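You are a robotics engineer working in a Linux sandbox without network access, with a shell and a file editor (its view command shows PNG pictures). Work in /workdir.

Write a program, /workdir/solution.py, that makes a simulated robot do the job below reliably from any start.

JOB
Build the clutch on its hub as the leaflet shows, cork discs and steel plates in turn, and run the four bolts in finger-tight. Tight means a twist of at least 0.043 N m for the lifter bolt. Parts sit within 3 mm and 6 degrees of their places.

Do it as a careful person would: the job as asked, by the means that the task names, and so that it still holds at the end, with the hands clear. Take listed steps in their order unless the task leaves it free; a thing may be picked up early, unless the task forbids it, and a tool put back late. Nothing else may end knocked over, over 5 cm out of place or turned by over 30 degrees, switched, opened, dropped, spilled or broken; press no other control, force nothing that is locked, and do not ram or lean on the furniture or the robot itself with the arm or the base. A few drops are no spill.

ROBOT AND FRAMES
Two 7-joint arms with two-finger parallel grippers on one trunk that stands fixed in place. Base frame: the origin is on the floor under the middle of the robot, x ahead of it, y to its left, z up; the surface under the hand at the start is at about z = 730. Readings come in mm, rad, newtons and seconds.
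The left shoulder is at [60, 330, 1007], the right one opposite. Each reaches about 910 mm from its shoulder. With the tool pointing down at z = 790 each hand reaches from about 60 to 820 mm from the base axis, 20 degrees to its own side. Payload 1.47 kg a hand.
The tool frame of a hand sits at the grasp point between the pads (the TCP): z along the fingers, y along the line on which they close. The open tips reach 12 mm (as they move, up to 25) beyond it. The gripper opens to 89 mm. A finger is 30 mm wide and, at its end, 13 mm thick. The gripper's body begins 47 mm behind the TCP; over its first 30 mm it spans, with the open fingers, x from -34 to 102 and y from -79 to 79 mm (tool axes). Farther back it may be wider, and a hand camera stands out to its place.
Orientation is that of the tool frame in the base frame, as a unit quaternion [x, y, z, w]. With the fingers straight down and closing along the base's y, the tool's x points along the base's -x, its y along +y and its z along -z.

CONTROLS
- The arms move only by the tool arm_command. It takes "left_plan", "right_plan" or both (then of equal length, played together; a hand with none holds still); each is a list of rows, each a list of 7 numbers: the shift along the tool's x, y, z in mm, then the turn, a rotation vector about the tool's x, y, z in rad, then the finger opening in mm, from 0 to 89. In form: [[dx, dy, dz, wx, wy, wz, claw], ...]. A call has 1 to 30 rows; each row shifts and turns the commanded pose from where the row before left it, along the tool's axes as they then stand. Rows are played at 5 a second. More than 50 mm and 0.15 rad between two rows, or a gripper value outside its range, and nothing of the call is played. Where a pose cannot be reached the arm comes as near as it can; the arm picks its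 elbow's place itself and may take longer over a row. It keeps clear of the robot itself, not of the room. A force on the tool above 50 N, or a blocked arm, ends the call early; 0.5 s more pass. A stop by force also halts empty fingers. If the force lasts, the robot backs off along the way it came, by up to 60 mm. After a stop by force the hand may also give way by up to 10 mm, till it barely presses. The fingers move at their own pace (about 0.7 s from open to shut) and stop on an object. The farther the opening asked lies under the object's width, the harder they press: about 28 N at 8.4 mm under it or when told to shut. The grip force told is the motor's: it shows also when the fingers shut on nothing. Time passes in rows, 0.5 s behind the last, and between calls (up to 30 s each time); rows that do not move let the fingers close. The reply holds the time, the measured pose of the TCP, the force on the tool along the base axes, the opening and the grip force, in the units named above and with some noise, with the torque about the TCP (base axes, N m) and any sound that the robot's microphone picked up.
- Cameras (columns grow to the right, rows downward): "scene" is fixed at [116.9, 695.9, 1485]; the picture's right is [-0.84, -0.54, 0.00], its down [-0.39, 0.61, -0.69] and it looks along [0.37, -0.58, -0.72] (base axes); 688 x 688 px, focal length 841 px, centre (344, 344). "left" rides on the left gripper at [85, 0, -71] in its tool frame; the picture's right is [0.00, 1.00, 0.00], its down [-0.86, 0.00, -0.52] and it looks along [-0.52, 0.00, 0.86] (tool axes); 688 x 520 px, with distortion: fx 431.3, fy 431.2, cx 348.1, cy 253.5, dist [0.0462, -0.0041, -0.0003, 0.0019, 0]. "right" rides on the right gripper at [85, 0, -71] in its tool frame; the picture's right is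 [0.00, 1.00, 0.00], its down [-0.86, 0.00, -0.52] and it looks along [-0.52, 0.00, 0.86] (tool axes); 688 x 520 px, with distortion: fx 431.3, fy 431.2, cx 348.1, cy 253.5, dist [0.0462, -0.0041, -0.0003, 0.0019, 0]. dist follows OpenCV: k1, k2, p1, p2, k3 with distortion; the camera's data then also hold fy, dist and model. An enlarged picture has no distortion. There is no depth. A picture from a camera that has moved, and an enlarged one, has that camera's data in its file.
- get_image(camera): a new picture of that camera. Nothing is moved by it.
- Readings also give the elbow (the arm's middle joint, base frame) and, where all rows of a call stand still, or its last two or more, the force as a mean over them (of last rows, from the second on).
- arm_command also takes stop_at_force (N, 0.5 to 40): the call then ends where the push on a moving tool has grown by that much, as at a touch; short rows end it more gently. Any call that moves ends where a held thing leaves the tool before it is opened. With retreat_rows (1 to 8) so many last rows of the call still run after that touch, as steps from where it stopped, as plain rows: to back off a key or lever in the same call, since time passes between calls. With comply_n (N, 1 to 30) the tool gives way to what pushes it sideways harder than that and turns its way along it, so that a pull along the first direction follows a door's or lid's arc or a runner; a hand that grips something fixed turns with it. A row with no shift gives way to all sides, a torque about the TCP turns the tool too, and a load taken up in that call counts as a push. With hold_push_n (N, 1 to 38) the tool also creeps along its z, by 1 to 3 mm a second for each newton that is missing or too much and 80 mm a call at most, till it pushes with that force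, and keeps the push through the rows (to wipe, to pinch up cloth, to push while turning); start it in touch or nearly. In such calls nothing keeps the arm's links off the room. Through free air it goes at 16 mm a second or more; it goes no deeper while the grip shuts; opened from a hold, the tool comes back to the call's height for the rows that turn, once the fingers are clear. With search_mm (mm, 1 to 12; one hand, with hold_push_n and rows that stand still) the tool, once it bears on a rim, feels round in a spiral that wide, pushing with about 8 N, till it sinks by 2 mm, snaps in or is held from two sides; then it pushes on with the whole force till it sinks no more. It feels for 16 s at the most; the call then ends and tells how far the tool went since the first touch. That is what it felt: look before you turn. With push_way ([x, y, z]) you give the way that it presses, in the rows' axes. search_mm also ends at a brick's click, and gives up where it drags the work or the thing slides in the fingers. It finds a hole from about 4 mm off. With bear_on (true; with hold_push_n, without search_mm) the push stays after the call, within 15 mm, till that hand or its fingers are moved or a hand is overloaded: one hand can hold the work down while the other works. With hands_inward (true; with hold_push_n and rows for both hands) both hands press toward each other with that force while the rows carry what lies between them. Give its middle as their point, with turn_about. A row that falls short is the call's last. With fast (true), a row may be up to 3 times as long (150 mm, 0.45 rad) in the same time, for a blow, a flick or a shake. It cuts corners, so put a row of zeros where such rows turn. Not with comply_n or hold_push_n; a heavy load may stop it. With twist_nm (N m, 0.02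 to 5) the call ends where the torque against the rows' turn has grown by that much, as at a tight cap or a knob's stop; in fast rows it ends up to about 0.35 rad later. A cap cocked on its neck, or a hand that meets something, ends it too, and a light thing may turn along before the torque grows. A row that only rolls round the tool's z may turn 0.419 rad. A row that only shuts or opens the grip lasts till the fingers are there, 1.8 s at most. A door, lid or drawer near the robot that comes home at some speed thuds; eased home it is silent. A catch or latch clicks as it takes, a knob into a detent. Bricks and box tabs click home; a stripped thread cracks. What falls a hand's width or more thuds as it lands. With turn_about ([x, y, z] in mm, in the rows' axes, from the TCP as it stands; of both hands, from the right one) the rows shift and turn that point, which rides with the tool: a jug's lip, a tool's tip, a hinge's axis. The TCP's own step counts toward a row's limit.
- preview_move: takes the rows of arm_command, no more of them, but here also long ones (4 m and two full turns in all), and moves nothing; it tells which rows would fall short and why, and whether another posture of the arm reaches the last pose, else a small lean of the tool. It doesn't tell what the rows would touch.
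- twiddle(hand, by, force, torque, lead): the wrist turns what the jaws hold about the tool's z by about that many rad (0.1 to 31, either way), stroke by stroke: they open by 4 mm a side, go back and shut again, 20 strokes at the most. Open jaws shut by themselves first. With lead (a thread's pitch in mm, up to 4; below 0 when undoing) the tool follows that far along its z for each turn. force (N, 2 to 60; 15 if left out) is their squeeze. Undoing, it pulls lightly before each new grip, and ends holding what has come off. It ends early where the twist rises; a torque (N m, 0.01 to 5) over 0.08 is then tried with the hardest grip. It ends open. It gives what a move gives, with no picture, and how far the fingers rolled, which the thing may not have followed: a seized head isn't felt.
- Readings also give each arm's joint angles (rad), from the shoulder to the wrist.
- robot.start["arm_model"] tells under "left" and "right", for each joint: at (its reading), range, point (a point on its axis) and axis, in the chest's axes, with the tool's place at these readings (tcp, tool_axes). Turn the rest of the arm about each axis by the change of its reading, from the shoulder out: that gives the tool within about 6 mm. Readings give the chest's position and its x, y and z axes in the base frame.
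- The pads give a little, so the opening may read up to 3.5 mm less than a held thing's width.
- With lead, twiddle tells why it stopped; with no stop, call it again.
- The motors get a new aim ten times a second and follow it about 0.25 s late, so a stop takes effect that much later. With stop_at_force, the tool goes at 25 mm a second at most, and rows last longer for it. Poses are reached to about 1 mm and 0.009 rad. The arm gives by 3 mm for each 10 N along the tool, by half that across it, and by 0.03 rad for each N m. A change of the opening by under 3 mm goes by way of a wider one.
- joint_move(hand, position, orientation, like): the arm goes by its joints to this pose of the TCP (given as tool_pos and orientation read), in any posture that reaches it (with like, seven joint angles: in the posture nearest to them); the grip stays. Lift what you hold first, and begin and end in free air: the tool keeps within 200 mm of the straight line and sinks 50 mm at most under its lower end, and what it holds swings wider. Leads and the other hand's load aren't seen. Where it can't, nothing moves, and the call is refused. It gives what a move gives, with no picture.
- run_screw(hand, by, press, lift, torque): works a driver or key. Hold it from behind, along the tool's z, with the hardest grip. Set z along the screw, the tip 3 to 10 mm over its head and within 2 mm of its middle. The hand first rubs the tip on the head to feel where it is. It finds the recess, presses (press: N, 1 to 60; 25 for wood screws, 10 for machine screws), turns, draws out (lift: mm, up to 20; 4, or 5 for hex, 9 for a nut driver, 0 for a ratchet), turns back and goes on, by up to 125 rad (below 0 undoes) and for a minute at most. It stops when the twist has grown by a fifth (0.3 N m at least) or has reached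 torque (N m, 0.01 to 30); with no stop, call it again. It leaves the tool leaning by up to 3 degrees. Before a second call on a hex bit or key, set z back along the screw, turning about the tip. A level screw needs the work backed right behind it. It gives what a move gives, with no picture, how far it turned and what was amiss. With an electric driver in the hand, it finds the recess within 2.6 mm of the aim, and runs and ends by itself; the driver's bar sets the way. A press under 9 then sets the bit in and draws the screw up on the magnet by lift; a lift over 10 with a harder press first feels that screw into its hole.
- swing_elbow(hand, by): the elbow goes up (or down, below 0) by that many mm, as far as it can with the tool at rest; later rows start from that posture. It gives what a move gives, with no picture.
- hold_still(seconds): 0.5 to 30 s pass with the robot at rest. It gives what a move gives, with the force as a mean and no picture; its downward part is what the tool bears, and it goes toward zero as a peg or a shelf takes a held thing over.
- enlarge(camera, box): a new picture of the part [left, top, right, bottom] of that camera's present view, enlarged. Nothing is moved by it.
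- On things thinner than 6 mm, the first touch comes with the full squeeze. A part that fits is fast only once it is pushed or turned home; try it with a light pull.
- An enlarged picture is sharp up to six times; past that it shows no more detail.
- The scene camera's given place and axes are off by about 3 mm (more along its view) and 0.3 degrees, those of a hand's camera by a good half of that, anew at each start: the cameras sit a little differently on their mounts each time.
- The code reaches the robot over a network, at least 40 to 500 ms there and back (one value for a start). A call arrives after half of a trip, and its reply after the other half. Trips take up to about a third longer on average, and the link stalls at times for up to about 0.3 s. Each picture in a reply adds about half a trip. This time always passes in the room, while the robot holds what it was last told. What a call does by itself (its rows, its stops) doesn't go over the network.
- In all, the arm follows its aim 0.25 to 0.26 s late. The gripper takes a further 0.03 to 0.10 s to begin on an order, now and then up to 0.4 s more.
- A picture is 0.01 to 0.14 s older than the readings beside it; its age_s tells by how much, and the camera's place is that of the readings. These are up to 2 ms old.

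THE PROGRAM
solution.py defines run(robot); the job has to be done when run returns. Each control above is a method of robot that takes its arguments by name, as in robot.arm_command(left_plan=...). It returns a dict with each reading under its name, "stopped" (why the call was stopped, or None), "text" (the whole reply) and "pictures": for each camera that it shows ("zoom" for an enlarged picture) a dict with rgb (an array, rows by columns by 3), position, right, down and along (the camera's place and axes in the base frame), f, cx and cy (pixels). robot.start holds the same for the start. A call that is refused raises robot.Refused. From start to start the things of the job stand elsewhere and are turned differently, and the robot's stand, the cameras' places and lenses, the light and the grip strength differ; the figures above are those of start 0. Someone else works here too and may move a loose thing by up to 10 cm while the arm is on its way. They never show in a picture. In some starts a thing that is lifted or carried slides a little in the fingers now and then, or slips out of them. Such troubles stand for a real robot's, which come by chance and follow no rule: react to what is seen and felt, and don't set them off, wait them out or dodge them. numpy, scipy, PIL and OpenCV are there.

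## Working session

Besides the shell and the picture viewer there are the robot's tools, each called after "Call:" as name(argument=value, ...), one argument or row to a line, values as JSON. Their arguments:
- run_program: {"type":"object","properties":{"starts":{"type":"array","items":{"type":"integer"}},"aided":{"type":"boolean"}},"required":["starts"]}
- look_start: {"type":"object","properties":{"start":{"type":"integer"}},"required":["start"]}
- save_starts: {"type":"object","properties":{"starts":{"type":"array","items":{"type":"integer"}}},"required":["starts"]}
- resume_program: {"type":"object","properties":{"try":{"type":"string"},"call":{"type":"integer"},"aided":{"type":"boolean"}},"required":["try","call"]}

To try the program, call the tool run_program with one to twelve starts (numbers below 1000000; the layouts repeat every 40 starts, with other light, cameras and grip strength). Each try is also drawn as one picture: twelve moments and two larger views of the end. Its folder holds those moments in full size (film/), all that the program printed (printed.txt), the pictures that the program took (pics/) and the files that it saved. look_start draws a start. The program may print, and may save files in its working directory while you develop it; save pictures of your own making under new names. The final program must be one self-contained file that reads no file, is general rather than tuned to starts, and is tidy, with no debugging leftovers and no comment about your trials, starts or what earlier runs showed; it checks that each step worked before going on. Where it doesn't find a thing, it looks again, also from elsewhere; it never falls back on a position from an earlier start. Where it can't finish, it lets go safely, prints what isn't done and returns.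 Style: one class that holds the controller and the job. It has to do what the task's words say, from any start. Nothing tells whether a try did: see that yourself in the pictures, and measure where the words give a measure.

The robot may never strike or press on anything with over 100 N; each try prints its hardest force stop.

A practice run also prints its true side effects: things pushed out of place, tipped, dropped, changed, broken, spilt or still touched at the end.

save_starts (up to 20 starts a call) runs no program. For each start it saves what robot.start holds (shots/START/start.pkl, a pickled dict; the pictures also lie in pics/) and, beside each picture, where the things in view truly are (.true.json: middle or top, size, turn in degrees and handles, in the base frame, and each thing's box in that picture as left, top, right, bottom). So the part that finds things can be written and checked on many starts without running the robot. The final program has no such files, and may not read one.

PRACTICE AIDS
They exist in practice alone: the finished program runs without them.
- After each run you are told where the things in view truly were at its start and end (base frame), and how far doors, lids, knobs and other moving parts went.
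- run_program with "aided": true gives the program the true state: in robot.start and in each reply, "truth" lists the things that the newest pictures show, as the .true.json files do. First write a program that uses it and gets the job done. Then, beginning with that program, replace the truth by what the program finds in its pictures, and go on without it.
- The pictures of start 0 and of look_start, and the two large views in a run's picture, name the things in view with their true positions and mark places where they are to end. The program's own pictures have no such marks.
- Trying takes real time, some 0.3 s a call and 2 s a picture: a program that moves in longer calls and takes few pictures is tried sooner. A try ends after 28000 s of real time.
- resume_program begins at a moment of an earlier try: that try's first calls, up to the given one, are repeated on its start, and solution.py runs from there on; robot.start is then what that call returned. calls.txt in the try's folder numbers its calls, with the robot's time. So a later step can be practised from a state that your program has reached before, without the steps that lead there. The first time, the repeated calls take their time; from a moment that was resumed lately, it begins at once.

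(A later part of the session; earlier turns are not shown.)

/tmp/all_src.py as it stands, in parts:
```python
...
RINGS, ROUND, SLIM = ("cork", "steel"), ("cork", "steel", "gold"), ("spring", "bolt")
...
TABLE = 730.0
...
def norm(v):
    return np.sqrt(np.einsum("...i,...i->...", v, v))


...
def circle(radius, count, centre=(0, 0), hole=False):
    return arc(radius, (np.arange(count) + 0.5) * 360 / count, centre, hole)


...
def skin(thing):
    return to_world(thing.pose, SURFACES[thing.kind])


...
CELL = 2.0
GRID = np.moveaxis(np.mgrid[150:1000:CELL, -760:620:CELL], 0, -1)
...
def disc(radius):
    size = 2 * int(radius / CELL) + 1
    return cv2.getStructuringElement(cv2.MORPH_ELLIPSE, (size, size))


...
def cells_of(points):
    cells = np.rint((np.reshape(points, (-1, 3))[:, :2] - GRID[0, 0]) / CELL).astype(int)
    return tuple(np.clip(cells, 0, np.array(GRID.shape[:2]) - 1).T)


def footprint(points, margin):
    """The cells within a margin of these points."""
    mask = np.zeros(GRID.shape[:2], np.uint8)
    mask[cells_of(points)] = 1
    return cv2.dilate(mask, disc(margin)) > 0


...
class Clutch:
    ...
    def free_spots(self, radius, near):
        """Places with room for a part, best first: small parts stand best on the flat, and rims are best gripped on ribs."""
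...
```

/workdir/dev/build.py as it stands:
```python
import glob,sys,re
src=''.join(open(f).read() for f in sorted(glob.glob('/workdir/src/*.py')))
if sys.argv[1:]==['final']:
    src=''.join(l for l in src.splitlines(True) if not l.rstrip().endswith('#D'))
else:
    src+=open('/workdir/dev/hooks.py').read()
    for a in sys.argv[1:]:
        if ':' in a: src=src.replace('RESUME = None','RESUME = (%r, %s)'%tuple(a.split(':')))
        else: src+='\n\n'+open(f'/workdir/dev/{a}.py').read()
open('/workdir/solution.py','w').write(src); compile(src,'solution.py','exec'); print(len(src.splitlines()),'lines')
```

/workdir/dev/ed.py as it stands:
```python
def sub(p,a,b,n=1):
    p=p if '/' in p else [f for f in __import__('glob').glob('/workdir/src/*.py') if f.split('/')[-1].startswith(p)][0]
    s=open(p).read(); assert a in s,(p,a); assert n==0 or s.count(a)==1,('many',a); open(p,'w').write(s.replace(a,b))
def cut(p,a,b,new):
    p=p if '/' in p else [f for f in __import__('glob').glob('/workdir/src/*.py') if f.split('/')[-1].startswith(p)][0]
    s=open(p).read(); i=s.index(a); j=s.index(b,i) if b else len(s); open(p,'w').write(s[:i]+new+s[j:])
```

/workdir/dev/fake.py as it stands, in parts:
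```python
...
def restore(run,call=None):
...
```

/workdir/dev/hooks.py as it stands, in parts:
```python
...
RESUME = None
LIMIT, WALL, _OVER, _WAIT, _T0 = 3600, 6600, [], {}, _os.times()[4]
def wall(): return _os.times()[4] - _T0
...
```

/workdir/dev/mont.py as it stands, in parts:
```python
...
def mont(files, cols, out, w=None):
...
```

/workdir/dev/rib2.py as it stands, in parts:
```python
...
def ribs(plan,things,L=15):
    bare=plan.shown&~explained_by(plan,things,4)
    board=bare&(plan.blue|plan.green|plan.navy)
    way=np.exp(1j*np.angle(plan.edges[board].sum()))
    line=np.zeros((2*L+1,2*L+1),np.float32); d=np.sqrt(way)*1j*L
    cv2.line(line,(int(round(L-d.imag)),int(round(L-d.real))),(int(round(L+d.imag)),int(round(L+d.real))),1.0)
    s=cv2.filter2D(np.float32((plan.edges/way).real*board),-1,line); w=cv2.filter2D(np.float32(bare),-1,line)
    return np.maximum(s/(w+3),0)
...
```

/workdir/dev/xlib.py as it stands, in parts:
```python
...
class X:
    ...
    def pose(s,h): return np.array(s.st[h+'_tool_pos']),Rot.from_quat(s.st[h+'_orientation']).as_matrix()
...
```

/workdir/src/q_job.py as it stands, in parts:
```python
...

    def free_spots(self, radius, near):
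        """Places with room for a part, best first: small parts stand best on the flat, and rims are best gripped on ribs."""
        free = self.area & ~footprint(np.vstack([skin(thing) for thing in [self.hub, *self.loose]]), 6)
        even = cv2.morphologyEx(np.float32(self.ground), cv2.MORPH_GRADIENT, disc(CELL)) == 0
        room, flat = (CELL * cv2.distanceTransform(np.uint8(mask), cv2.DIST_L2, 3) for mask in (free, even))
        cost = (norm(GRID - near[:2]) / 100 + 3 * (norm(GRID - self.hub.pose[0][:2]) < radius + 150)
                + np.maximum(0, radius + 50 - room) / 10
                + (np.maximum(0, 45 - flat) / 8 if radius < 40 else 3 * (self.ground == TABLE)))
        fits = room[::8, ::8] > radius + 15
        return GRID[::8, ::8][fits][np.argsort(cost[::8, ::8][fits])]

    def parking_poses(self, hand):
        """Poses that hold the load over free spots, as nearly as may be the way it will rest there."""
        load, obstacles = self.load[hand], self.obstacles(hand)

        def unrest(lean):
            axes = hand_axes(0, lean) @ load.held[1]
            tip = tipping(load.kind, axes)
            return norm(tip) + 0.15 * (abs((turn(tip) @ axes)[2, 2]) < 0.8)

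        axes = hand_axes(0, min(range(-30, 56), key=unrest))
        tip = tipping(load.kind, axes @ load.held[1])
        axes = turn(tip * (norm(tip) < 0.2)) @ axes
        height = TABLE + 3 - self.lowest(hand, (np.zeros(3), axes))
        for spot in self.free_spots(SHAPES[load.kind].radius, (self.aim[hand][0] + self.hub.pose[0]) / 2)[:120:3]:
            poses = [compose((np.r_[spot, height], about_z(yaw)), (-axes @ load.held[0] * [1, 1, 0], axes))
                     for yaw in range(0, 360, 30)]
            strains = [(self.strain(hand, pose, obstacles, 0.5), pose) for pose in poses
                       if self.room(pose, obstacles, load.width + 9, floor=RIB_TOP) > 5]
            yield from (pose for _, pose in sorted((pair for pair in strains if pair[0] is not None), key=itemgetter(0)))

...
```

View /workdir/view/a.png

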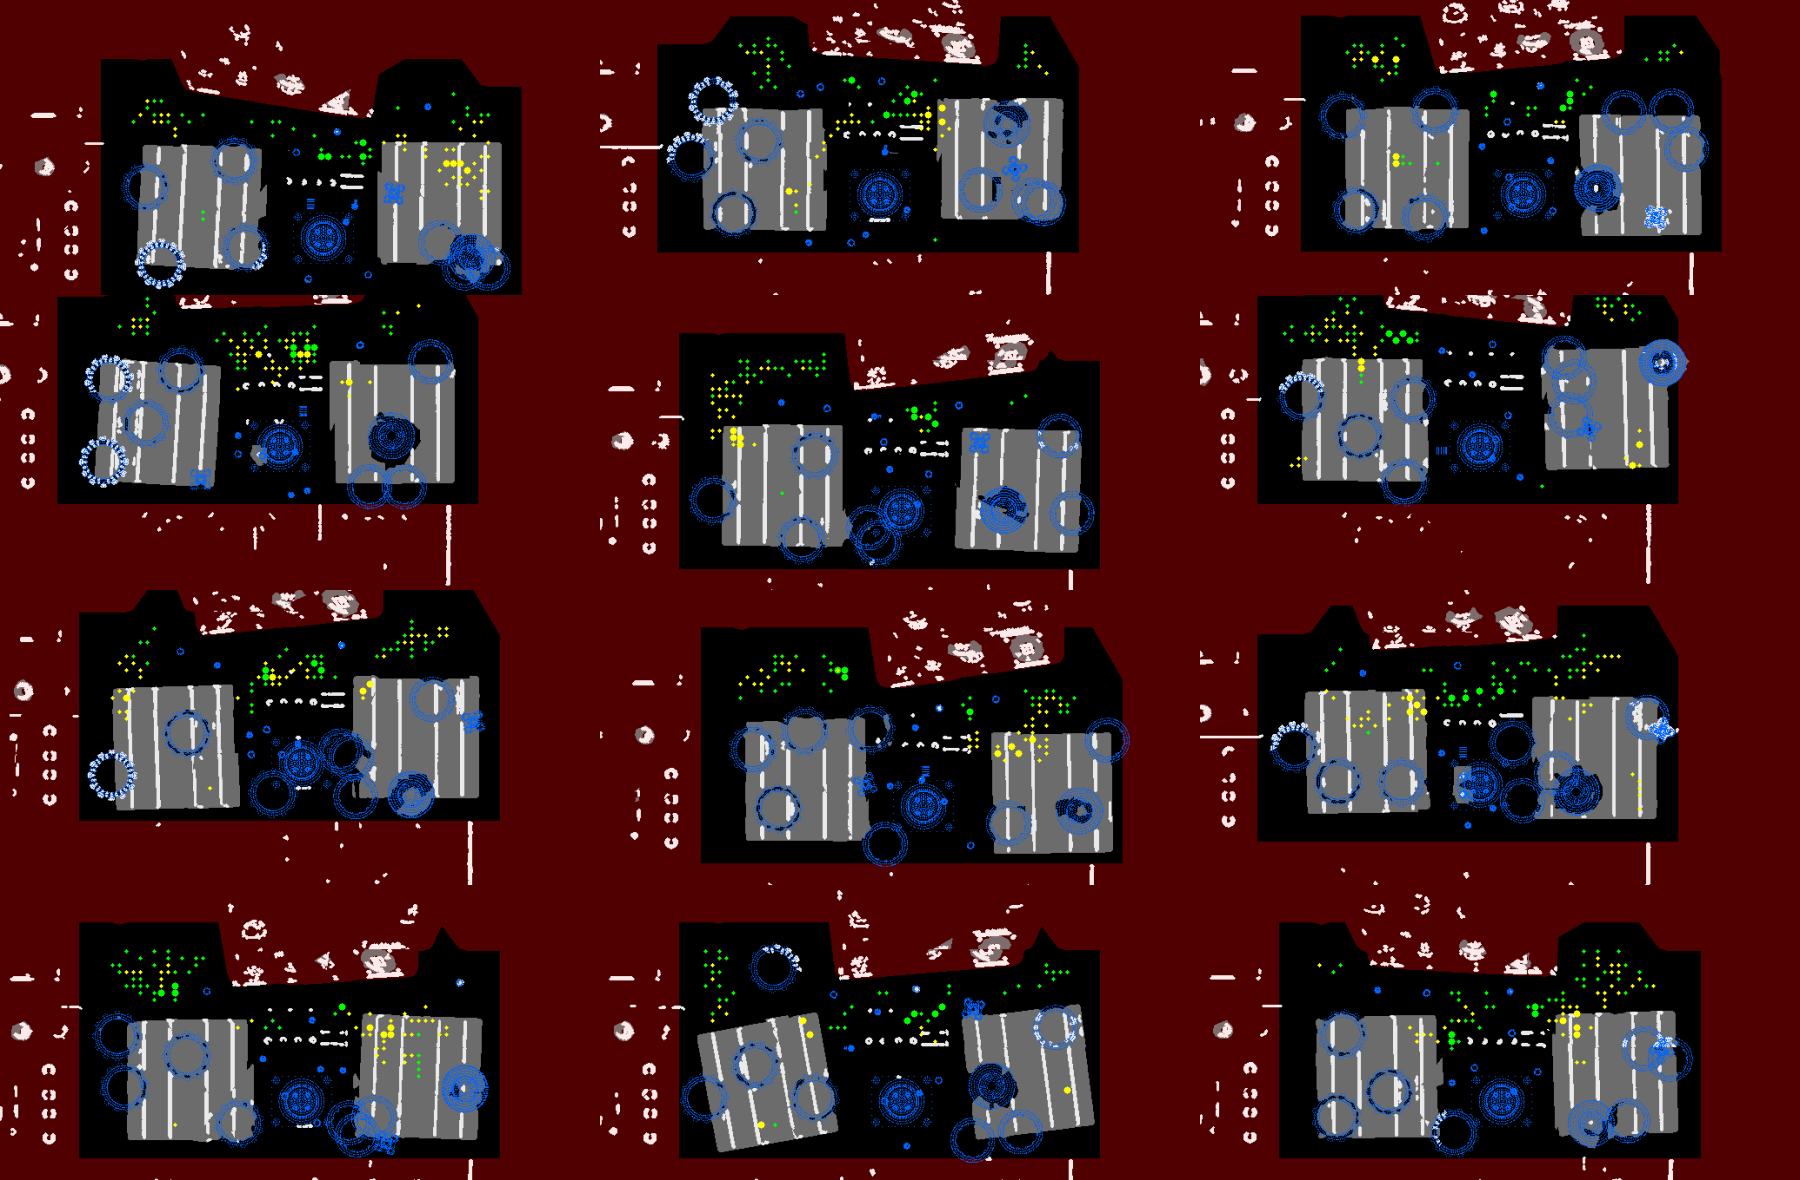

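```bash
cd /workdir/dev; timeout 600 python3 -u - <<'EOF'
from ed import *
cut('q_job','    def free_spots','    def parking_poses','''    def free_spots(self, radius, near):
        """Places with room for a part, best first: on the boards, and for a small part well between their ribs."""
        free = self.area & ~footprint(np.vstack([skin(thing) for thing in [self.hub, *self.loose]]), 6)
        even = cv2.morphologyEx(np.float32(self.ground), cv2.MORPH_GRADIENT, disc(CELL)) == 0
        room, flat = (CELL * cv2.distanceTransform(np.uint8(mask), cv2.DIST_L2, 3) for mask in (free, even))
        cost = (norm(GRID - near[:2]) / 100 + 3 * (norm(GRID - self.hub.pose[0][:2]) < radius + 150)
                + np.maximum(0, radius + 50 - room) / 10 + 3 * (self.ground == TABLE)
                + np.maximum(0, 26 - flat) / 4 * (radius < 40))
        fits = room[::4, ::4] > radius + 15
        return GRID[::4, ::4][fits][np.argsort(cost[::4, ::4][fits])]

''')
sub('q_job','[:120:3]','[:360:9]')
from fake import *
ims=[]
for run in sorted(os.path.basename(p) for p in glob.glob('/workdir/runs/063_start*') if os.path.isdir(p))[:6]:
    c=restore(run,120)
    g=np.dstack([np.uint8((c.ground-730)*18)]*3); g[...,2]|=np.uint8(~c.area)*80
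    for r,col in ((57,(0,255,255)),(8,(0,255,0))):
        if r==8: c.loose=[t for t in c.loose if t.kind not in ROUND]
        S=c.free_spots(r,c.hub.pose[0]+[20,30,0])[:360:9]
        for k,s in enumerate(S):
            i,j=cells_of(np.r_[s,0]); cv2.circle(g,(int(j[0]),int(i[0])),4 if k<4 else 2,col,-1)
    for t in c.loose+[c.hub]: g[cells_of(skin(t))]=(255,100,0)
    ims.append(g[::-1,::-1][60:400].copy())
mont(ims,3,'/workdir/view/a.png',500)
EOF
python3 build.py
```

```text
2183 lines
```

View /workdir/view/a.png

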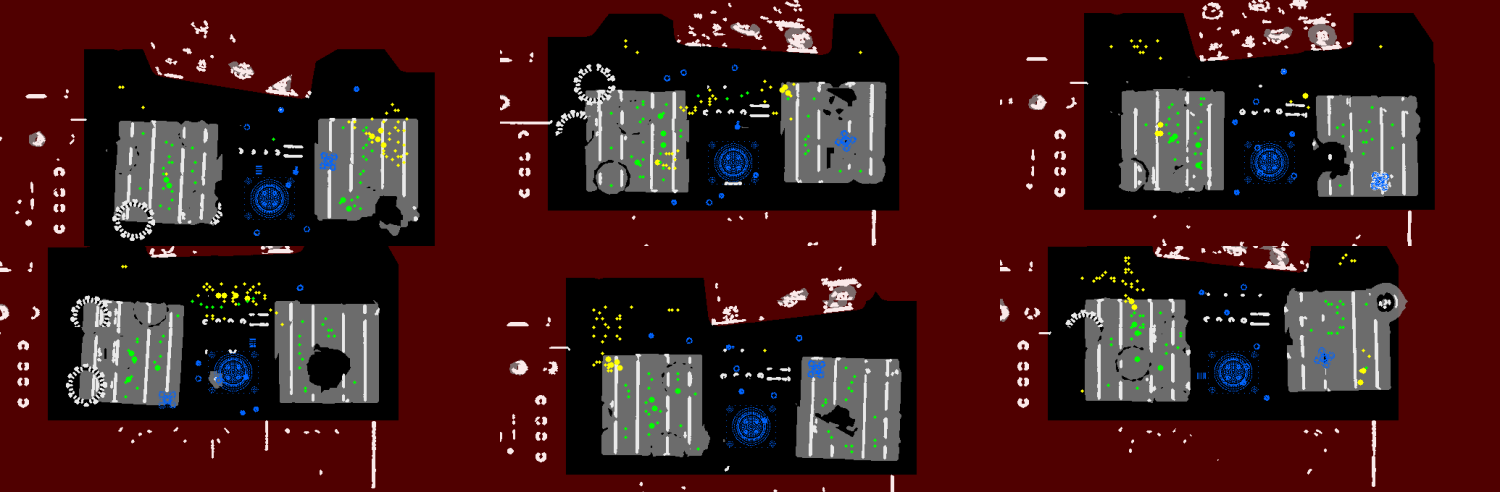

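```bash
cd /workdir/dev; sed -i 's/= 3600, 6600,/= 3600, 3900,/' hooks.py; python3 build.py
```

```text
2183 lines
```

Call:
run_program(
  starts=[121,122,124,126,127,128,130,134,142,146,147,149],
)

```text
start 121: the program ran to its end; ended at 2344 s after 1453 calls; force stops 1, the hardest at 50 N; side effects: none; picture: runs/064_start121/film.png
truly, at the start (base frame, mm): cork clutch disc middle [495.0, 381.0, 741.0], turned 31.0 degrees; steel clutch plate middle [439.0, -312.0, 739.0], turned -18.0 degrees; cork clutch disc middle [684.0, 368.0, 742.0], turned -111.0 degrees; steel clutch plate middle [727.0, -372.0, 740.0], turned -78.0 degrees; cork clutch disc middle [584.0, 283.0, 743.0], turned -70.0 degrees; steel clutch plate middle [439.0, -233.0, 739.0], turned -51.0 degrees; cork clutch disc middle [706.0, 202.0, 741.0], turned 146.0 degrees; gold pressure plate middle [556.0, -282.0, 749.0], turned -129.0 degrees; blue coil spring middle [611.0, -79.0, 738.0], turned 89.0 degrees; blue coil spring middle [510.0, 15.0, 749.0], turned -20.0 degrees; blue coil spring middle [512.0, 72.0, 741.0], turned 9.0 degrees; blue coil spring middle [765.0, -208.0, 741.0], turned -126.0 degrees; star plate middle [454.0, 157.0, 747.0], turned -179.0 degrees; lifter bolt middle [418.0, -52.0, 741.0], turned 162.0 degrees; lifter bolt middle [555.0, 72.0, 741.0], turned 14.0 degrees; lifter bolt middle [428.0, -89.0, 741.0], turned 87.0 degrees
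truly, at the end (base frame, mm): cork clutch disc middle [530.0, -24.0, 771.0], turned 121.0 degrees; steel clutch plate middle [530.0, -24.0, 769.0], turned 61.0 degrees; cork clutch disc middle [530.0, -24.0, 775.0], turned -29.0 degrees; steel clutch plate middle [529.0, -25.0, 773.0], turned -59.0 degrees; cork clutch disc middle [530.0, -25.0, 780.0], turned -59.0 degrees; steel clutch plate middle [530.0, -24.0, 778.0], turned 31.0 degrees; cork clutch disc middle [530.0, -24.0, 766.0], turned 121.0 degrees; gold pressure plate middle [529.0, -25.0, 788.0], turned -89.0 degrees; blue coil spring middle [515.0, -10.0, 795.0], turned 170.0 degrees; blue coil spring middle [545.0, -40.0, 795.0], turned -52.0 degrees; blue coil spring middle [545.0, -10.0, 795.0], turned 9.0 degrees; blue coil spring middle [515.0, -40.0, 795.0], turned -102.0 degrees; star plate middle [530.0, -24.0, 810.0], turned 180.0 degrees; lifter bolt middle [545.0, -10.0, 809.0], turned -48.0 degrees; lifter bolt middle [515.0, -10.0, 809.0], turned 167.0 degrees; lifter bolt middle [545.0, -40.0, 810.0], turned -121.0 degrees
The clutch is built and its four bolts are finger-tight.

start 122: the program ran to its end; ended at 1364 s after 809 calls; force stops 0; side effects: none; picture: runs/064_start122/film.png
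truly, at the start (base frame, mm): cork clutch disc middle [577.0, 321.0, 744.0], turned -1.0 degrees; steel clutch plate middle [450.0, -231.0, 740.0], turned 147.0 degrees; cork clutch disc middle [598.0, 193.0, 744.0], turned -76.0 degrees; steel clutch plate middle [460.0, -377.0, 741.0], turned 15.0 degrees; cork clutch disc middle [775.0, 375.0, 739.0], turned 9.0 degrees; steel clutch plate middle [616.0, -164.0, 741.0], turned 92.0 degrees; cork clutch disc middle [700.0, 293.0, 744.0], turned 43.0 degrees; gold pressure plate middle [609.0, -308.0, 747.0], turned -87.0 degrees; blue coil spring middle [779.0, -188.0, 741.0], turned -140.0 degrees; blue coil spring middle [564.0, 80.0, 741.0], turned -49.0 degrees; blue coil spring middle [438.0, 82.0, 741.0], turned 180.0 degrees; blue coil spring middle [609.0, -33.0, 738.0], turned -91.0 degrees; star plate middle [495.0, -108.0, 739.0], turned 126.0 degrees; lifter bolt middle [707.0, -135.0, 736.0], turned 167.0 degrees; lifter bolt middle [799.0, -249.0, 741.0], turned -11.0 degrees; lifter bolt middle [788.0, -104.0, 741.0], turned 1.0 degrees
truly, at the end (base frame, mm): cork clutch disc middle [530.0, -25.0, 769.0], turned -30.0 degrees; steel clutch plate middle [530.0, -25.0, 771.0], turned -151.0 degrees; cork clutch disc middle [530.0, -25.0, 766.0], turned -149.0 degrees; steel clutch plate middle [530.0, -25.0, 776.0], turned 59.0 degrees; cork clutch disc middle [530.0, -26.0, 778.0], turned -30.0 degrees; steel clutch plate middle [646.0, 145.0, 740.0], turned -151.0 degrees; cork clutch disc middle [530.0, -24.0, 774.0], turned 30.0 degrees; gold pressure plate middle [530.0, -24.0, 788.0], turned 1.0 degrees; blue coil spring middle [514.0, -10.0, 795.0], turned -114.0 degrees; blue coil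 spring middle [546.0, -10.0, 795.0], turned -68.0 degrees; blue coil spring middle [514.0, -40.0, 795.0], turned -167.0 degrees; blue coil spring middle [544.0, -40.0, 795.0], turned -97.0 degrees; star plate middle [530.0, -25.0, 810.0], turned -179.0 degrees; lifter bolt middle [545.0, -40.0, 810.0], turned -44.0 degrees; lifter bolt middle [515.0, -10.0, 809.0], turned -70.0 degrees; lifter bolt middle [515.0, -40.0, 809.0], turned 32.0 degrees
The clutch is built and its four bolts are finger-tight.

start 124: the program ran to its end; ended at 1278 s after 729 calls; force stops 0; side effects: none; picture: runs/064_start124/film.png
truly, at the start (base frame, mm): cork clutch disc middle [384.0, 368.0, 741.0], turned -100.0 degrees; steel clutch plate middle [567.0, -282.0, 744.0], turned -158.0 degrees; cork clutch disc middle [371.0, 77.0, 741.0], turned 89.0 degrees; steel clutch plate middle [543.0, -406.0, 744.0], turned 46.0 degrees; cork clutch disc middle [640.0, 357.0, 741.0], turned -73.0 degrees; steel clutch plate middle [431.0, -322.0, 744.0], turned 144.0 degrees; cork clutch disc middle [539.0, 291.0, 743.0], turned 21.0 degrees; gold pressure plate middle [380.0, -123.0, 746.0], turned 117.0 degrees; blue coil spring middle [654.0, 42.0, 747.0], turned 126.0 degrees; blue coil spring middle [539.0, 39.0, 747.0], turned 51.0 degrees; blue coil spring middle [518.0, -125.0, 741.0], turned 71.0 degrees; blue coil spring middle [655.0, -11.0, 747.0], turned -105.0 degrees; star plate middle [412.0, 184.0, 744.0], turned 88.0 degrees; lifter bolt middle [679.0, -143.0, 741.0], turned 132.0 degrees; lifter bolt middle [687.0, 199.0, 741.0], turned -57.0 degrees; lifter bolt middle [474.0, -129.0, 741.0], turned -83.0 degrees
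truly, at the end (base frame, mm): cork clutch disc middle [430.0, -26.0, 775.0], turned -149.0 degrees; steel clutch plate middle [430.0, -25.0, 778.0], turned -149.0 degrees; cork clutch disc middle [430.0, -25.0, 766.0], turned 60.0 degrees; steel clutch plate middle [430.0, -24.0, 773.0], turned 60.0 degrees; cork clutch disc middle [430.0, -25.0, 780.0], turned -90.0 degrees; steel clutch plate middle [430.0, -25.0, 769.0], turned 152.0 degrees; cork clutch disc middle [431.0, -25.0, 771.0], turned 30.0 degrees; gold pressure plate middle [431.0, -25.0, 788.0], turned 90.0 degrees; blue coil spring middle [445.0, -40.0, 795.0], turned 117.0 degrees; blue coil spring middle [446.0, -11.0, 795.0], turned 34.0 degrees; blue coil spring middle [415.0, -41.0, 795.0], turned 62.0 degrees; blue coil spring middle [416.0, -10.0, 795.0], turned -91.0 degrees; star plate middle [430.0, -26.0, 810.0], turned 0.0 degrees; lifter bolt middle [415.0, -40.0, 809.0], turned -57.0 degrees; lifter bolt middle [445.0, -40.0, 809.0], turned 67.0 degrees; lifter bolt middle [445.0, -10.0, 810.0], turned 58.0 degrees
The clutch is built and its four bolts are finger-tight.

start 126: the program ran to its end; ended at 1848 s after 1098 calls; force stops 0; side effects: none; picture: runs/064_start126/film.png
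truly, at the start (base frame, mm): cork clutch disc middle [554.0, 251.0, 744.0], turned -32.0 degrees; steel clutch plate middle [602.0, -233.0, 744.0], turned -151.0 degrees; cork clutch disc middle [448.0, 148.0, 740.0], turned 36.0 degrees; steel clutch plate middle [679.0, -242.0, 745.0], turned 14.0 degrees; cork clutch disc middle [643.0, 384.0, 739.0], turned 126.0 degrees; steel clutch plate middle [735.0, -219.0, 742.0], turned 9.0 degrees; cork clutch disc middle [638.0, 129.0, 743.0], turned -134.0 degrees; gold pressure plate middle [724.0, -445.0, 745.0], turned 52.0 degrees; blue coil spring middle [602.0, -89.0, 741.0], turned -5.0 degrees; blue coil spring middle [522.0, 64.0, 738.0], turned -180.0 degrees; blue coil spring middle [766.0, -54.0, 747.0], turned -44.0 degrees; star plate middle [569.0, -276.0, 748.0], turned 64.0 degrees; lifter bolt middle [751.0, 63.0, 746.0], turned -104.0 degrees; lifter bolt middle [506.0, -85.0, 749.0], turned -131.0 degrees; lifter bolt middle [460.0, -117.0, 741.0], turned 76.0 degrees; ribbed drain board middle [620.0, -318.0, 736.0], turned -89.0 degrees
truly, at the end (base frame, mm): cork clutch disc middle [530.0, -24.0, 766.0], turned -30.0 degrees; steel clutch plate middle [529.0, -25.0, 778.0], turned -151.0 degrees; cork clutch disc middle [530.0, -25.0, 771.0], turned 60.0 degrees; steel clutch plate middle [530.0, -25.0, 773.0], turned 0.0 degrees; cork clutch disc middle [530.0, -24.0, 775.0], turned 30.0 degrees; steel clutch plate middle [530.0, -25.0, 769.0], turned 0.0 degrees; cork clutch disc middle [530.0, -25.0, 780.0], turned -122.0 degrees; gold pressure plate middle [530.0, -25.0, 788.0], turned 91.0 degrees; blue coil spring middle [545.0, -10.0, 795.0], turned -47.0 degrees; blue coil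 spring middle [546.0, -39.0, 795.0], turned 137.0 degrees; blue coil spring middle [516.0, -9.0, 795.0], turned 142.0 degrees; blue coil spring middle [516.0, -40.0, 795.0], turned -16.0 degrees; star plate middle [530.0, -25.0, 810.0], turned 88.0 degrees; lifter bolt middle [515.0, -10.0, 809.0], turned 12.0 degrees; lifter bolt middle [515.0, -40.0, 809.0], turned 29.0 degrees; lifter bolt middle [545.0, -10.0, 809.0], turned 42.0 degrees
The clutch is built and its four bolts are finger-tight.

start 127: the program ran to its end; ended at 1875 s after 1153 calls; force stops 0; side effects: none; picture: runs/064_start127/film.png
truly, at the start (base frame, mm): cork clutch disc middle [451.0, 362.0, 739.0], turned 120.0 degrees; steel clutch plate middle [404.0, -199.0, 738.0], turned 45.0 degrees; cork clutch disc middle [494.0, -188.0, 742.0], turned -138.0 degrees; steel clutch plate middle [508.0, -165.0, 744.0], turned -14.0 degrees; cork clutch disc middle [548.0, 189.0, 743.0], turned -120.0 degrees; steel clutch plate middle [628.0, -375.0, 743.0], turned -5.0 degrees; cork clutch disc middle [411.0, -9.0, 737.0], turned -93.0 degrees; gold pressure plate middle [408.0, -326.0, 747.0], turned 75.0 degrees; blue coil spring middle [738.0, 205.0, 741.0], turned -123.0 degrees; blue coil spring middle [500.0, -28.0, 749.0], turned 31.0 degrees; blue coil spring middle [501.0, 41.0, 741.0], turned 148.0 degrees; blue coil spring middle [558.0, 4.0, 741.0], turned 93.0 degrees; star plate middle [575.0, -470.0, 742.0], turned -169.0 degrees; lifter bolt middle [544.0, 45.0, 741.0], turned 150.0 degrees; lifter bolt middle [753.0, -166.0, 741.0], turned 125.0 degrees; lifter bolt middle [707.0, 120.0, 741.0], turned 148.0 degrees
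truly, at the end (base frame, mm): cork clutch disc middle [479.0, -75.0, 775.0], turned 30.0 degrees; steel clutch plate middle [480.0, -75.0, 773.0], turned 60.0 degrees; cork clutch disc middle [480.0, -75.0, 771.0], turned -150.0 degrees; steel clutch plate middle [480.0, -75.0, 769.0], turned 29.0 degrees; cork clutch disc middle [480.0, -75.0, 780.0], turned -121.0 degrees; steel clutch plate middle [479.0, -75.0, 778.0], turned 0.0 degrees; cork clutch disc middle [480.0, -76.0, 766.0], turned -90.0 degrees; gold pressure plate middle [480.0, -74.0, 788.0], turned 90.0 degrees; blue coil spring middle [465.0, -60.0, 795.0], turned 177.0 degrees; blue coil spring middle [494.0, -90.0, 795.0], turned 65.0 degrees; blue coil spring middle [465.0, -89.0, 795.0], turned 149.0 degrees; blue coil spring middle [495.0, -60.0, 795.0], turned 87.0 degrees; star plate middle [480.0, -74.0, 810.0], turned -90.0 degrees; lifter bolt middle [495.0, -60.0, 809.0], turned -106.0 degrees; lifter bolt middle [753.0, -166.0, 741.0], turned 125.0 degrees; lifter bolt middle [465.0, -90.0, 809.0], turned -88.0 degrees
Not done: these parts are not fitted: bolt.

start 128: the program ran to its end; ended at 1781 s after 1071 calls; force stops 0; side effects: none; picture: runs/064_start128/film.png
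truly, at the start (base frame, mm): cork clutch disc middle [553.0, 146.0, 744.0], turned 45.0 degrees; steel clutch plate middle [293.0, -39.0, 738.0], turned 121.0 degrees; cork clutch disc middle [375.0, 208.0, 744.0], turned -26.0 degrees; steel clutch plate middle [340.0, -320.0, 744.0], turned 79.0 degrees; cork clutch disc middle [512.0, 266.0, 741.0], turned -45.0 degrees; steel clutch plate middle [533.0, -547.0, 738.0], turned 36.0 degrees; cork clutch disc middle [558.0, -3.0, 745.0], turned 33.0 degrees; gold pressure plate middle [370.0, -484.0, 749.0], turned -71.0 degrees; blue coil spring middle [462.0, -130.0, 738.0], turned -90.0 degrees; blue coil spring middle [627.0, -290.0, 741.0], turned 145.0 degrees; blue coil spring middle [289.0, -233.0, 741.0], turned 55.0 degrees; blue coil spring middle [607.0, -161.0, 747.0], turned -74.0 degrees; star plate middle [430.0, 9.0, 739.0], turned 110.0 degrees; lifter bolt middle [392.0, -172.0, 749.0], turned -9.0 degrees; lifter bolt middle [562.0, -106.0, 746.0], turned -135.0 degrees; lifter bolt middle [427.0, -48.0, 741.0], turned 133.0 degrees
truly, at the end (base frame, mm): cork clutch disc middle [380.0, -125.0, 771.0], turned 31.0 degrees; steel clutch plate middle [380.0, -125.0, 769.0], turned 121.0 degrees; cork clutch disc middle [380.0, -125.0, 775.0], turned -30.0 degrees; steel clutch plate middle [380.0, -125.0, 773.0], turned 120.0 degrees; cork clutch disc middle [380.0, -124.0, 780.0], turned -60.0 degrees; steel clutch plate middle [380.0, -125.0, 778.0], turned 91.0 degrees; cork clutch disc middle [381.0, -125.0, 766.0], turned 0.0 degrees; gold pressure plate middle [380.0, -125.0, 788.0], turned -1.0 degrees; blue coil spring middle [395.0, -139.0, 795.0], turned 16.0 degrees; blue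 coil spring middle [365.0, -110.0, 795.0], turned 117.0 degrees; blue coil spring middle [395.0, -111.0, 795.0], turned 102.0 degrees; blue coil spring middle [366.0, -140.0, 795.0], turned -74.0 degrees; star plate middle [380.0, -125.0, 810.0], turned 90.0 degrees; lifter bolt middle [395.0, -140.0, 810.0], turned -147.0 degrees; lifter bolt middle [365.0, -140.0, 810.0], turned -150.0 degrees; lifter bolt middle [395.0, -110.0, 809.0], turned 167.0 degrees
The clutch is built and its four bolts are finger-tight.

start 130: the program ran to its end; ended at 2760 s after 2822 calls; force stops 0; side effects: none; picture: runs/064_start130/film.png
truly, at the start (base frame, mm): cork clutch disc middle [412.0, 331.0, 739.0], turned 160.0 degrees; steel clutch plate middle [303.0, -203.0, 743.0], turned 164.0 degrees; cork clutch disc middle [328.0, 69.0, 741.0], turned -18.0 degrees; steel clutch plate middle [343.0, -241.0, 740.0], turned 128.0 degrees; cork clutch disc middle [531.0, 346.0, 735.0], turned 150.0 degrees; steel clutch plate middle [331.0, -184.0, 742.0], turned -137.0 degrees; cork clutch disc middle [485.0, 187.0, 744.0], turned 1.0 degrees; gold pressure plate middle [409.0, -450.0, 749.0], turned 99.0 degrees; blue coil spring middle [635.0, 141.0, 741.0], turned 162.0 degrees; blue coil spring middle [335.0, -86.0, 749.0], turned -85.0 degrees; blue coil spring middle [393.0, -37.0, 749.0], turned -19.0 degrees; blue coil spring middle [654.0, -438.0, 741.0], turned -73.0 degrees; star plate middle [284.0, -270.0, 741.0], turned 75.0 degrees; lifter bolt middle [566.0, -100.0, 746.0], turned 79.0 degrees; lifter bolt middle [451.0, -171.0, 741.0], turned 76.0 degrees; lifter bolt middle [477.0, 13.0, 741.0], turned -144.0 degrees
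truly, at the end (base frame, mm): cork clutch disc middle [379.0, -75.0, 775.0], turned 60.0 degrees; steel clutch plate middle [380.0, -75.0, 769.0], turned 150.0 degrees; cork clutch disc middle [381.0, -75.0, 766.0], turned 0.0 degrees; steel clutch plate middle [380.0, -76.0, 778.0], turned 90.0 degrees; cork clutch disc middle [380.0, -76.0, 780.0], turned 60.0 degrees; steel clutch plate middle [380.0, -75.0, 773.0], turned -122.0 degrees; cork clutch disc middle [379.0, -74.0, 771.0], turned 0.0 degrees; gold pressure plate middle [380.0, -75.0, 788.0], turned -180.0 degrees; blue coil spring middle [395.0, -59.0, 795.0], turned 114.0 degrees; blue coil spring middle [353.0, -95.0, 749.0], turned -72.0 degrees; blue coil spring middle [365.0, -60.0, 795.0], turned -47.0 degrees; blue coil spring middle [365.0, -89.0, 795.0], turned -24.0 degrees; star plate middle [503.0, -344.0, 739.0], turned 105.0 degrees; lifter bolt middle [566.0, -100.0, 746.0], turned 79.0 degrees; lifter bolt middle [451.0, -171.0, 741.0], turned 76.0 degrees; lifter bolt middle [430.0, 111.0, 745.0], turned -152.0 degrees
Not done: these parts are not fitted: spring, star plate, bolt, bolt, bolt, bolt.

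start 134: the program ran to its end; ended at 1723 s after 1046 calls; force stops 0; side effects: none; picture: runs/064_start134/film.png
truly, at the start (base frame, mm): cork clutch disc middle [457.0, 270.0, 744.0], turned 68.0 degrees; steel clutch plate middle [373.0, -418.0, 741.0], turned 43.0 degrees; cork clutch disc middle [501.0, 128.0, 744.0], turned 136.0 degrees; steel clutch plate middle [353.0, -327.0, 741.0], turned 12.0 degrees; cork clutch disc middle [624.0, 275.0, 742.0], turned 66.0 degrees; steel clutch plate middle [429.0, -241.0, 741.0], turned 137.0 degrees; cork clutch disc middle [624.0, 46.0, 740.0], turned 83.0 degrees; gold pressure plate middle [530.0, -389.0, 749.0], turned -41.0 degrees; blue coil spring middle [327.0, -64.0, 741.0], turned -120.0 degrees; blue coil spring middle [673.0, -320.0, 741.0], turned 27.0 degrees; blue coil spring middle [518.0, -125.0, 738.0], turned -90.0 degrees; blue coil spring middle [387.0, -84.0, 749.0], turned 82.0 degrees; star plate middle [481.0, -146.0, 742.0], turned 6.0 degrees; lifter bolt middle [654.0, -190.0, 746.0], turned 9.0 degrees; lifter bolt middle [583.0, -206.0, 746.0], turned -133.0 degrees; lifter bolt middle [442.0, -43.0, 741.0], turned -55.0 degrees
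truly, at the end (base frame, mm): cork clutch disc middle [429.0, -125.0, 775.0], turned 62.0 degrees; steel clutch plate middle [429.0, -125.0, 769.0], turned 122.0 degrees; cork clutch disc middle [429.0, -125.0, 771.0], turned 62.0 degrees; steel clutch plate middle [430.0, -125.0, 778.0], turned 31.0 degrees; cork clutch disc middle [429.0, -125.0, 780.0], turned -3.0 degrees; steel clutch plate middle [429.0, -125.0, 773.0], turned 152.0 degrees; cork clutch disc middle [429.0, -125.0, 766.0], turned 62.0 degrees; gold pressure plate middle [430.0, -125.0, 788.0], turned 0.0 degrees; blue coil spring middle [444.0, -111.0, 795.0], turned -112.0 degrees; blue coil spring middle [415.0, -140.0, 795.0], turned 104.0 degrees; blue coil spring middle [415.0, -110.0, 795.0], turned 150.0 degrees; blue coil spring middle [445.0, -139.0, 795.0], turned 65.0 degrees; star plate middle [429.0, -125.0, 810.0], turned -1.0 degrees; lifter bolt middle [445.0, -140.0, 809.0], turned 173.0 degrees; lifter bolt middle [415.0, -110.0, 810.0], turned -105.0 degrees; lifter bolt middle [445.0, -110.0, 809.0], turned 52.0 degrees
The clutch is built and its four bolts are finger-tight.

start 142: the program ran to its end; ended at 1455 s after 911 calls; force stops 0; side effects: none; picture: runs/064_start142/film.png
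truly, at the start (base frame, mm): cork clutch disc middle [348.0, 194.0, 744.0], turned -15.0 degrees; steel clutch plate middle [406.0, -289.0, 744.0], turned -27.0 degrees; cork clutch disc middle [453.0, 127.0, 744.0], turned -13.0 degrees; steel clutch plate middle [411.0, -270.0, 747.0], turned -62.0 degrees; cork clutch disc middle [458.0, 343.0, 739.0], turned -173.0 degrees; steel clutch plate middle [417.0, -294.0, 745.0], turned -12.0 degrees; cork clutch disc middle [681.0, 254.0, 731.0], turned -155.0 degrees; gold pressure plate middle [477.0, -481.0, 744.0], turned 132.0 degrees; blue coil spring middle [622.0, -223.0, 741.0], turned 28.0 degrees; blue coil spring middle [450.0, -104.0, 741.0], turned 109.0 degrees; blue coil spring middle [299.0, -157.0, 741.0], turned 146.0 degrees; blue coil spring middle [646.0, -405.0, 741.0], turned 107.0 degrees; star plate middle [589.0, 25.0, 740.0], turned -56.0 degrees; lifter bolt middle [328.0, 8.0, 741.0], turned -158.0 degrees; lifter bolt middle [448.0, -170.0, 741.0], turned 51.0 degrees; lifter bolt middle [269.0, -110.0, 741.0], turned -79.0 degrees
truly, at the end (base frame, mm): cork clutch disc middle [381.0, -75.0, 771.0], turned -30.0 degrees; steel clutch plate middle [381.0, -75.0, 778.0], turned -30.0 degrees; cork clutch disc middle [380.0, -75.0, 766.0], turned 0.0 degrees; steel clutch plate middle [380.0, -75.0, 769.0], turned -61.0 degrees; cork clutch disc middle [380.0, -75.0, 775.0], turned 120.0 degrees; steel clutch plate middle [380.0, -75.0, 773.0], turned 90.0 degrees; cork clutch disc middle [381.0, -75.0, 780.0], turned 180.0 degrees; gold pressure plate middle [381.0, -74.0, 788.0], turned -90.0 degrees; blue coil spring middle [365.0, -60.0, 795.0], turned 24.0 degrees; blue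 coil spring middle [365.0, -90.0, 795.0], turned 125.0 degrees; blue coil spring middle [395.0, -61.0, 795.0], turned 92.0 degrees; blue coil spring middle [394.0, -90.0, 795.0], turned 146.0 degrees; star plate middle [380.0, -75.0, 810.0], turned -91.0 degrees; lifter bolt middle [395.0, -60.0, 809.0], turned 0.0 degrees; lifter bolt middle [365.0, -60.0, 810.0], turned -46.0 degrees; lifter bolt middle [365.0, -90.0, 810.0], turned -135.0 degrees
The clutch is built and its four bolts are finger-tight.

start 146: the program ran to its end; ended at 1793 s after 801 calls; force stops 0; side effects: none; picture: runs/064_start146/film.png
truly, at the start (base frame, mm): cork clutch disc middle [314.0, 351.0, 744.0], turned 14.0 degrees; steel clutch plate middle [290.0, -95.0, 736.0], turned 111.0 degrees; cork clutch disc middle [336.0, 202.0, 744.0], turned -173.0 degrees; steel clutch plate middle [294.0, -414.0, 741.0], turned 153.0 degrees; cork clutch disc middle [467.0, 388.0, 740.0], turned -96.0 degrees; steel clutch plate middle [415.0, -320.0, 742.0], turned 0.0 degrees; cork clutch disc middle [450.0, 212.0, 744.0], turned -83.0 degrees; gold pressure plate middle [238.0, -226.0, 749.0], turned 19.0 degrees; blue coil spring middle [402.0, 60.0, 738.0], turned -41.0 degrees; blue coil spring middle [445.0, 76.0, 738.0], turned 85.0 degrees; blue coil spring middle [424.0, -13.0, 741.0], turned 75.0 degrees; blue coil spring middle [536.0, -63.0, 747.0], turned -33.0 degrees; star plate middle [620.0, -270.0, 734.0], turned 124.0 degrees; lifter bolt middle [495.0, -135.0, 737.0], turned -8.0 degrees; lifter bolt middle [591.0, -75.0, 736.0], turned -89.0 degrees; lifter bolt middle [227.0, -3.0, 741.0], turned 146.0 degrees
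truly, at the end (base frame, mm): cork clutch disc middle [331.0, -25.0, 775.0], turned -60.0 degrees; steel clutch plate middle [331.0, -25.0, 769.0], turned 150.0 degrees; cork clutch disc middle [330.0, -25.0, 766.0], turned 180.0 degrees; steel clutch plate middle [330.0, -25.0, 773.0], turned -121.0 degrees; cork clutch disc middle [329.0, -25.0, 780.0], turned -180.0 degrees; steel clutch plate middle [330.0, -25.0, 778.0], turned 1.0 degrees; cork clutch disc middle [331.0, -25.0, 771.0], turned -120.0 degrees; gold pressure plate middle [330.0, -26.0, 788.0], turned 90.0 degrees; blue coil spring middle [316.0, -10.0, 795.0], turned -63.0 degrees; blue coil spring middle [346.0, -40.0, 795.0], turned 49.0 degrees; blue coil spring middle [345.0, -11.0, 795.0], turned 24.0 degrees; blue coil spring middle [316.0, -40.0, 795.0], turned -10.0 degrees; star plate middle [330.0, -25.0, 810.0], turned -180.0 degrees; lifter bolt middle [345.0, -40.0, 809.0], turned 55.0 degrees; lifter bolt middle [315.0, -10.0, 809.0], turned 151.0 degrees; lifter bolt middle [345.0, -10.0, 810.0], turned -2.0 degrees
The clutch is built and its four bolts are finger-tight.

start 147: the program ran to its end; ended at 1310 s after 752 calls; force stops 0; side effects: none; picture: runs/064_start147/film.png
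truly, at the start (base frame, mm): cork clutch disc middle [515.0, 310.0, 739.0], turned -62.0 degrees; steel clutch plate middle [509.0, -308.0, 741.0], turned -56.0 degrees; cork clutch disc middle [590.0, 152.0, 744.0], turned -3.0 degrees; steel clutch plate middle [515.0, -318.0, 739.0], turned -61.0 degrees; cork clutch disc middle [677.0, 236.0, 744.0], turned 85.0 degrees; steel clutch plate middle [520.0, -318.0, 741.0], turned -154.0 degrees; cork clutch disc middle [728.0, 359.0, 735.0], turned 46.0 degrees; gold pressure plate middle [776.0, -336.0, 748.0], turned 152.0 degrees; blue coil spring middle [705.0, -8.0, 747.0], turned -133.0 degrees; blue coil spring middle [584.0, -132.0, 749.0], turned 140.0 degrees; blue coil spring middle [845.0, 38.0, 741.0], turned 31.0 degrees; star plate middle [520.0, 45.0, 738.0], turned -113.0 degrees; lifter bolt middle [650.0, -43.0, 741.0], turned -79.0 degrees; lifter bolt middle [474.0, -96.0, 741.0], turned 37.0 degrees; lifter bolt middle [844.0, -58.0, 741.0], turned -21.0 degrees; lifter bolt middle [472.0, -175.0, 741.0], turned 110.0 degrees
truly, at the end (base frame, mm): cork clutch disc middle [580.0, -75.0, 775.0], turned 0.0 degrees; steel clutch plate middle [581.0, -75.0, 769.0], turned -30.0 degrees; cork clutch disc middle [581.0, -75.0, 766.0], turned 0.0 degrees; steel clutch plate middle [580.0, -75.0, 778.0], turned -60.0 degrees; cork clutch disc middle [580.0, -76.0, 771.0], turned 61.0 degrees; steel clutch plate middle [580.0, -75.0, 773.0], turned -90.0 degrees; cork clutch disc middle [580.0, -74.0, 780.0], turned -30.0 degrees; gold pressure plate middle [579.0, -75.0, 788.0], turned 90.0 degrees; blue coil spring middle [595.0, -61.0, 795.0], turned -137.0 degrees; blue coil spring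 middle [566.0, -60.0, 795.0], turned -134.0 degrees; blue coil spring middle [633.0, -76.0, 749.0], turned 86.0 degrees; blue coil spring middle [565.0, -90.0, 795.0], turned 46.0 degrees; star plate middle [520.0, 45.0, 738.0], turned -113.0 degrees; lifter bolt middle [650.0, -43.0, 741.0], turned -79.0 degrees; lifter bolt middle [474.0, -96.0, 741.0], turned 37.0 degrees; lifter bolt middle [844.0, -58.0, 741.0], turned -21.0 degrees
Not done: these parts are not fitted: spring, star plate, bolt, bolt, bolt, bolt.

start 149: the program ran to its end; ended at 1938 s after 1218 calls; force stops 0; side effects: none; picture: runs/064_start149/film.png
truly, at the start (base frame, mm): cork clutch disc middle [273.0, 380.0, 740.0], turned 91.0 degrees; steel clutch plate middle [288.0, -390.0, 741.0], turned -40.0 degrees; cork clutch disc middle [380.0, 215.0, 743.0], turned 175.0 degrees; steel clutch plate middle [338.0, -179.0, 742.0], turned 97.0 degrees; cork clutch disc middle [390.0, 411.0, 735.0], turned -7.0 degrees; steel clutch plate middle [275.0, -421.0, 740.0], turned 2.0 degrees; cork clutch disc middle [523.0, 307.0, 741.0], turned 151.0 degrees; gold pressure plate middle [320.0, -291.0, 749.0], turned 177.0 degrees; blue coil spring middle [335.0, 63.0, 741.0], turned -114.0 degrees; blue coil spring middle [519.0, 25.0, 747.0], turned -128.0 degrees; blue coil spring middle [574.0, -220.0, 741.0], turned 173.0 degrees; blue coil spring middle [544.0, 69.0, 747.0], turned 148.0 degrees; star plate middle [409.0, 119.0, 742.0], turned 155.0 degrees; lifter bolt middle [563.0, -177.0, 741.0], turned -39.0 degrees; lifter bolt middle [235.0, -80.0, 741.0], turned 87.0 degrees; lifter bolt middle [237.0, 25.0, 741.0], turned -68.0 degrees
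truly, at the end (base frame, mm): cork clutch disc middle [330.0, -25.0, 775.0], turned -149.0 degrees; cork clutch disc middle [329.0, -25.0, 766.0], turned 90.0 degrees; cork clutch disc middle [330.0, -24.0, 780.0], turned -89.0 degrees; cork clutch disc middle [330.0, -24.0, 771.0], turned 90.0 degrees; gold pressure plate middle [330.0, -24.0, 788.0], turned -90.0 degrees; blue coil spring middle [345.0, -11.0, 795.0], turned -83.0 degrees; blue coil spring middle [315.0, -40.0, 795.0], turned -161.0 degrees; blue coil spring middle [315.0, -10.0, 795.0], turned 70.0 degrees; star plate middle [330.0, -26.0, 810.0], turned 180.0 degrees; lifter bolt middle [345.0, -10.0, 809.0], turned -62.0 degrees; lifter bolt middle [283.0, -291.0, 742.0], turned -69.0 degrees
Not done: these parts are not fitted: bolt.
```

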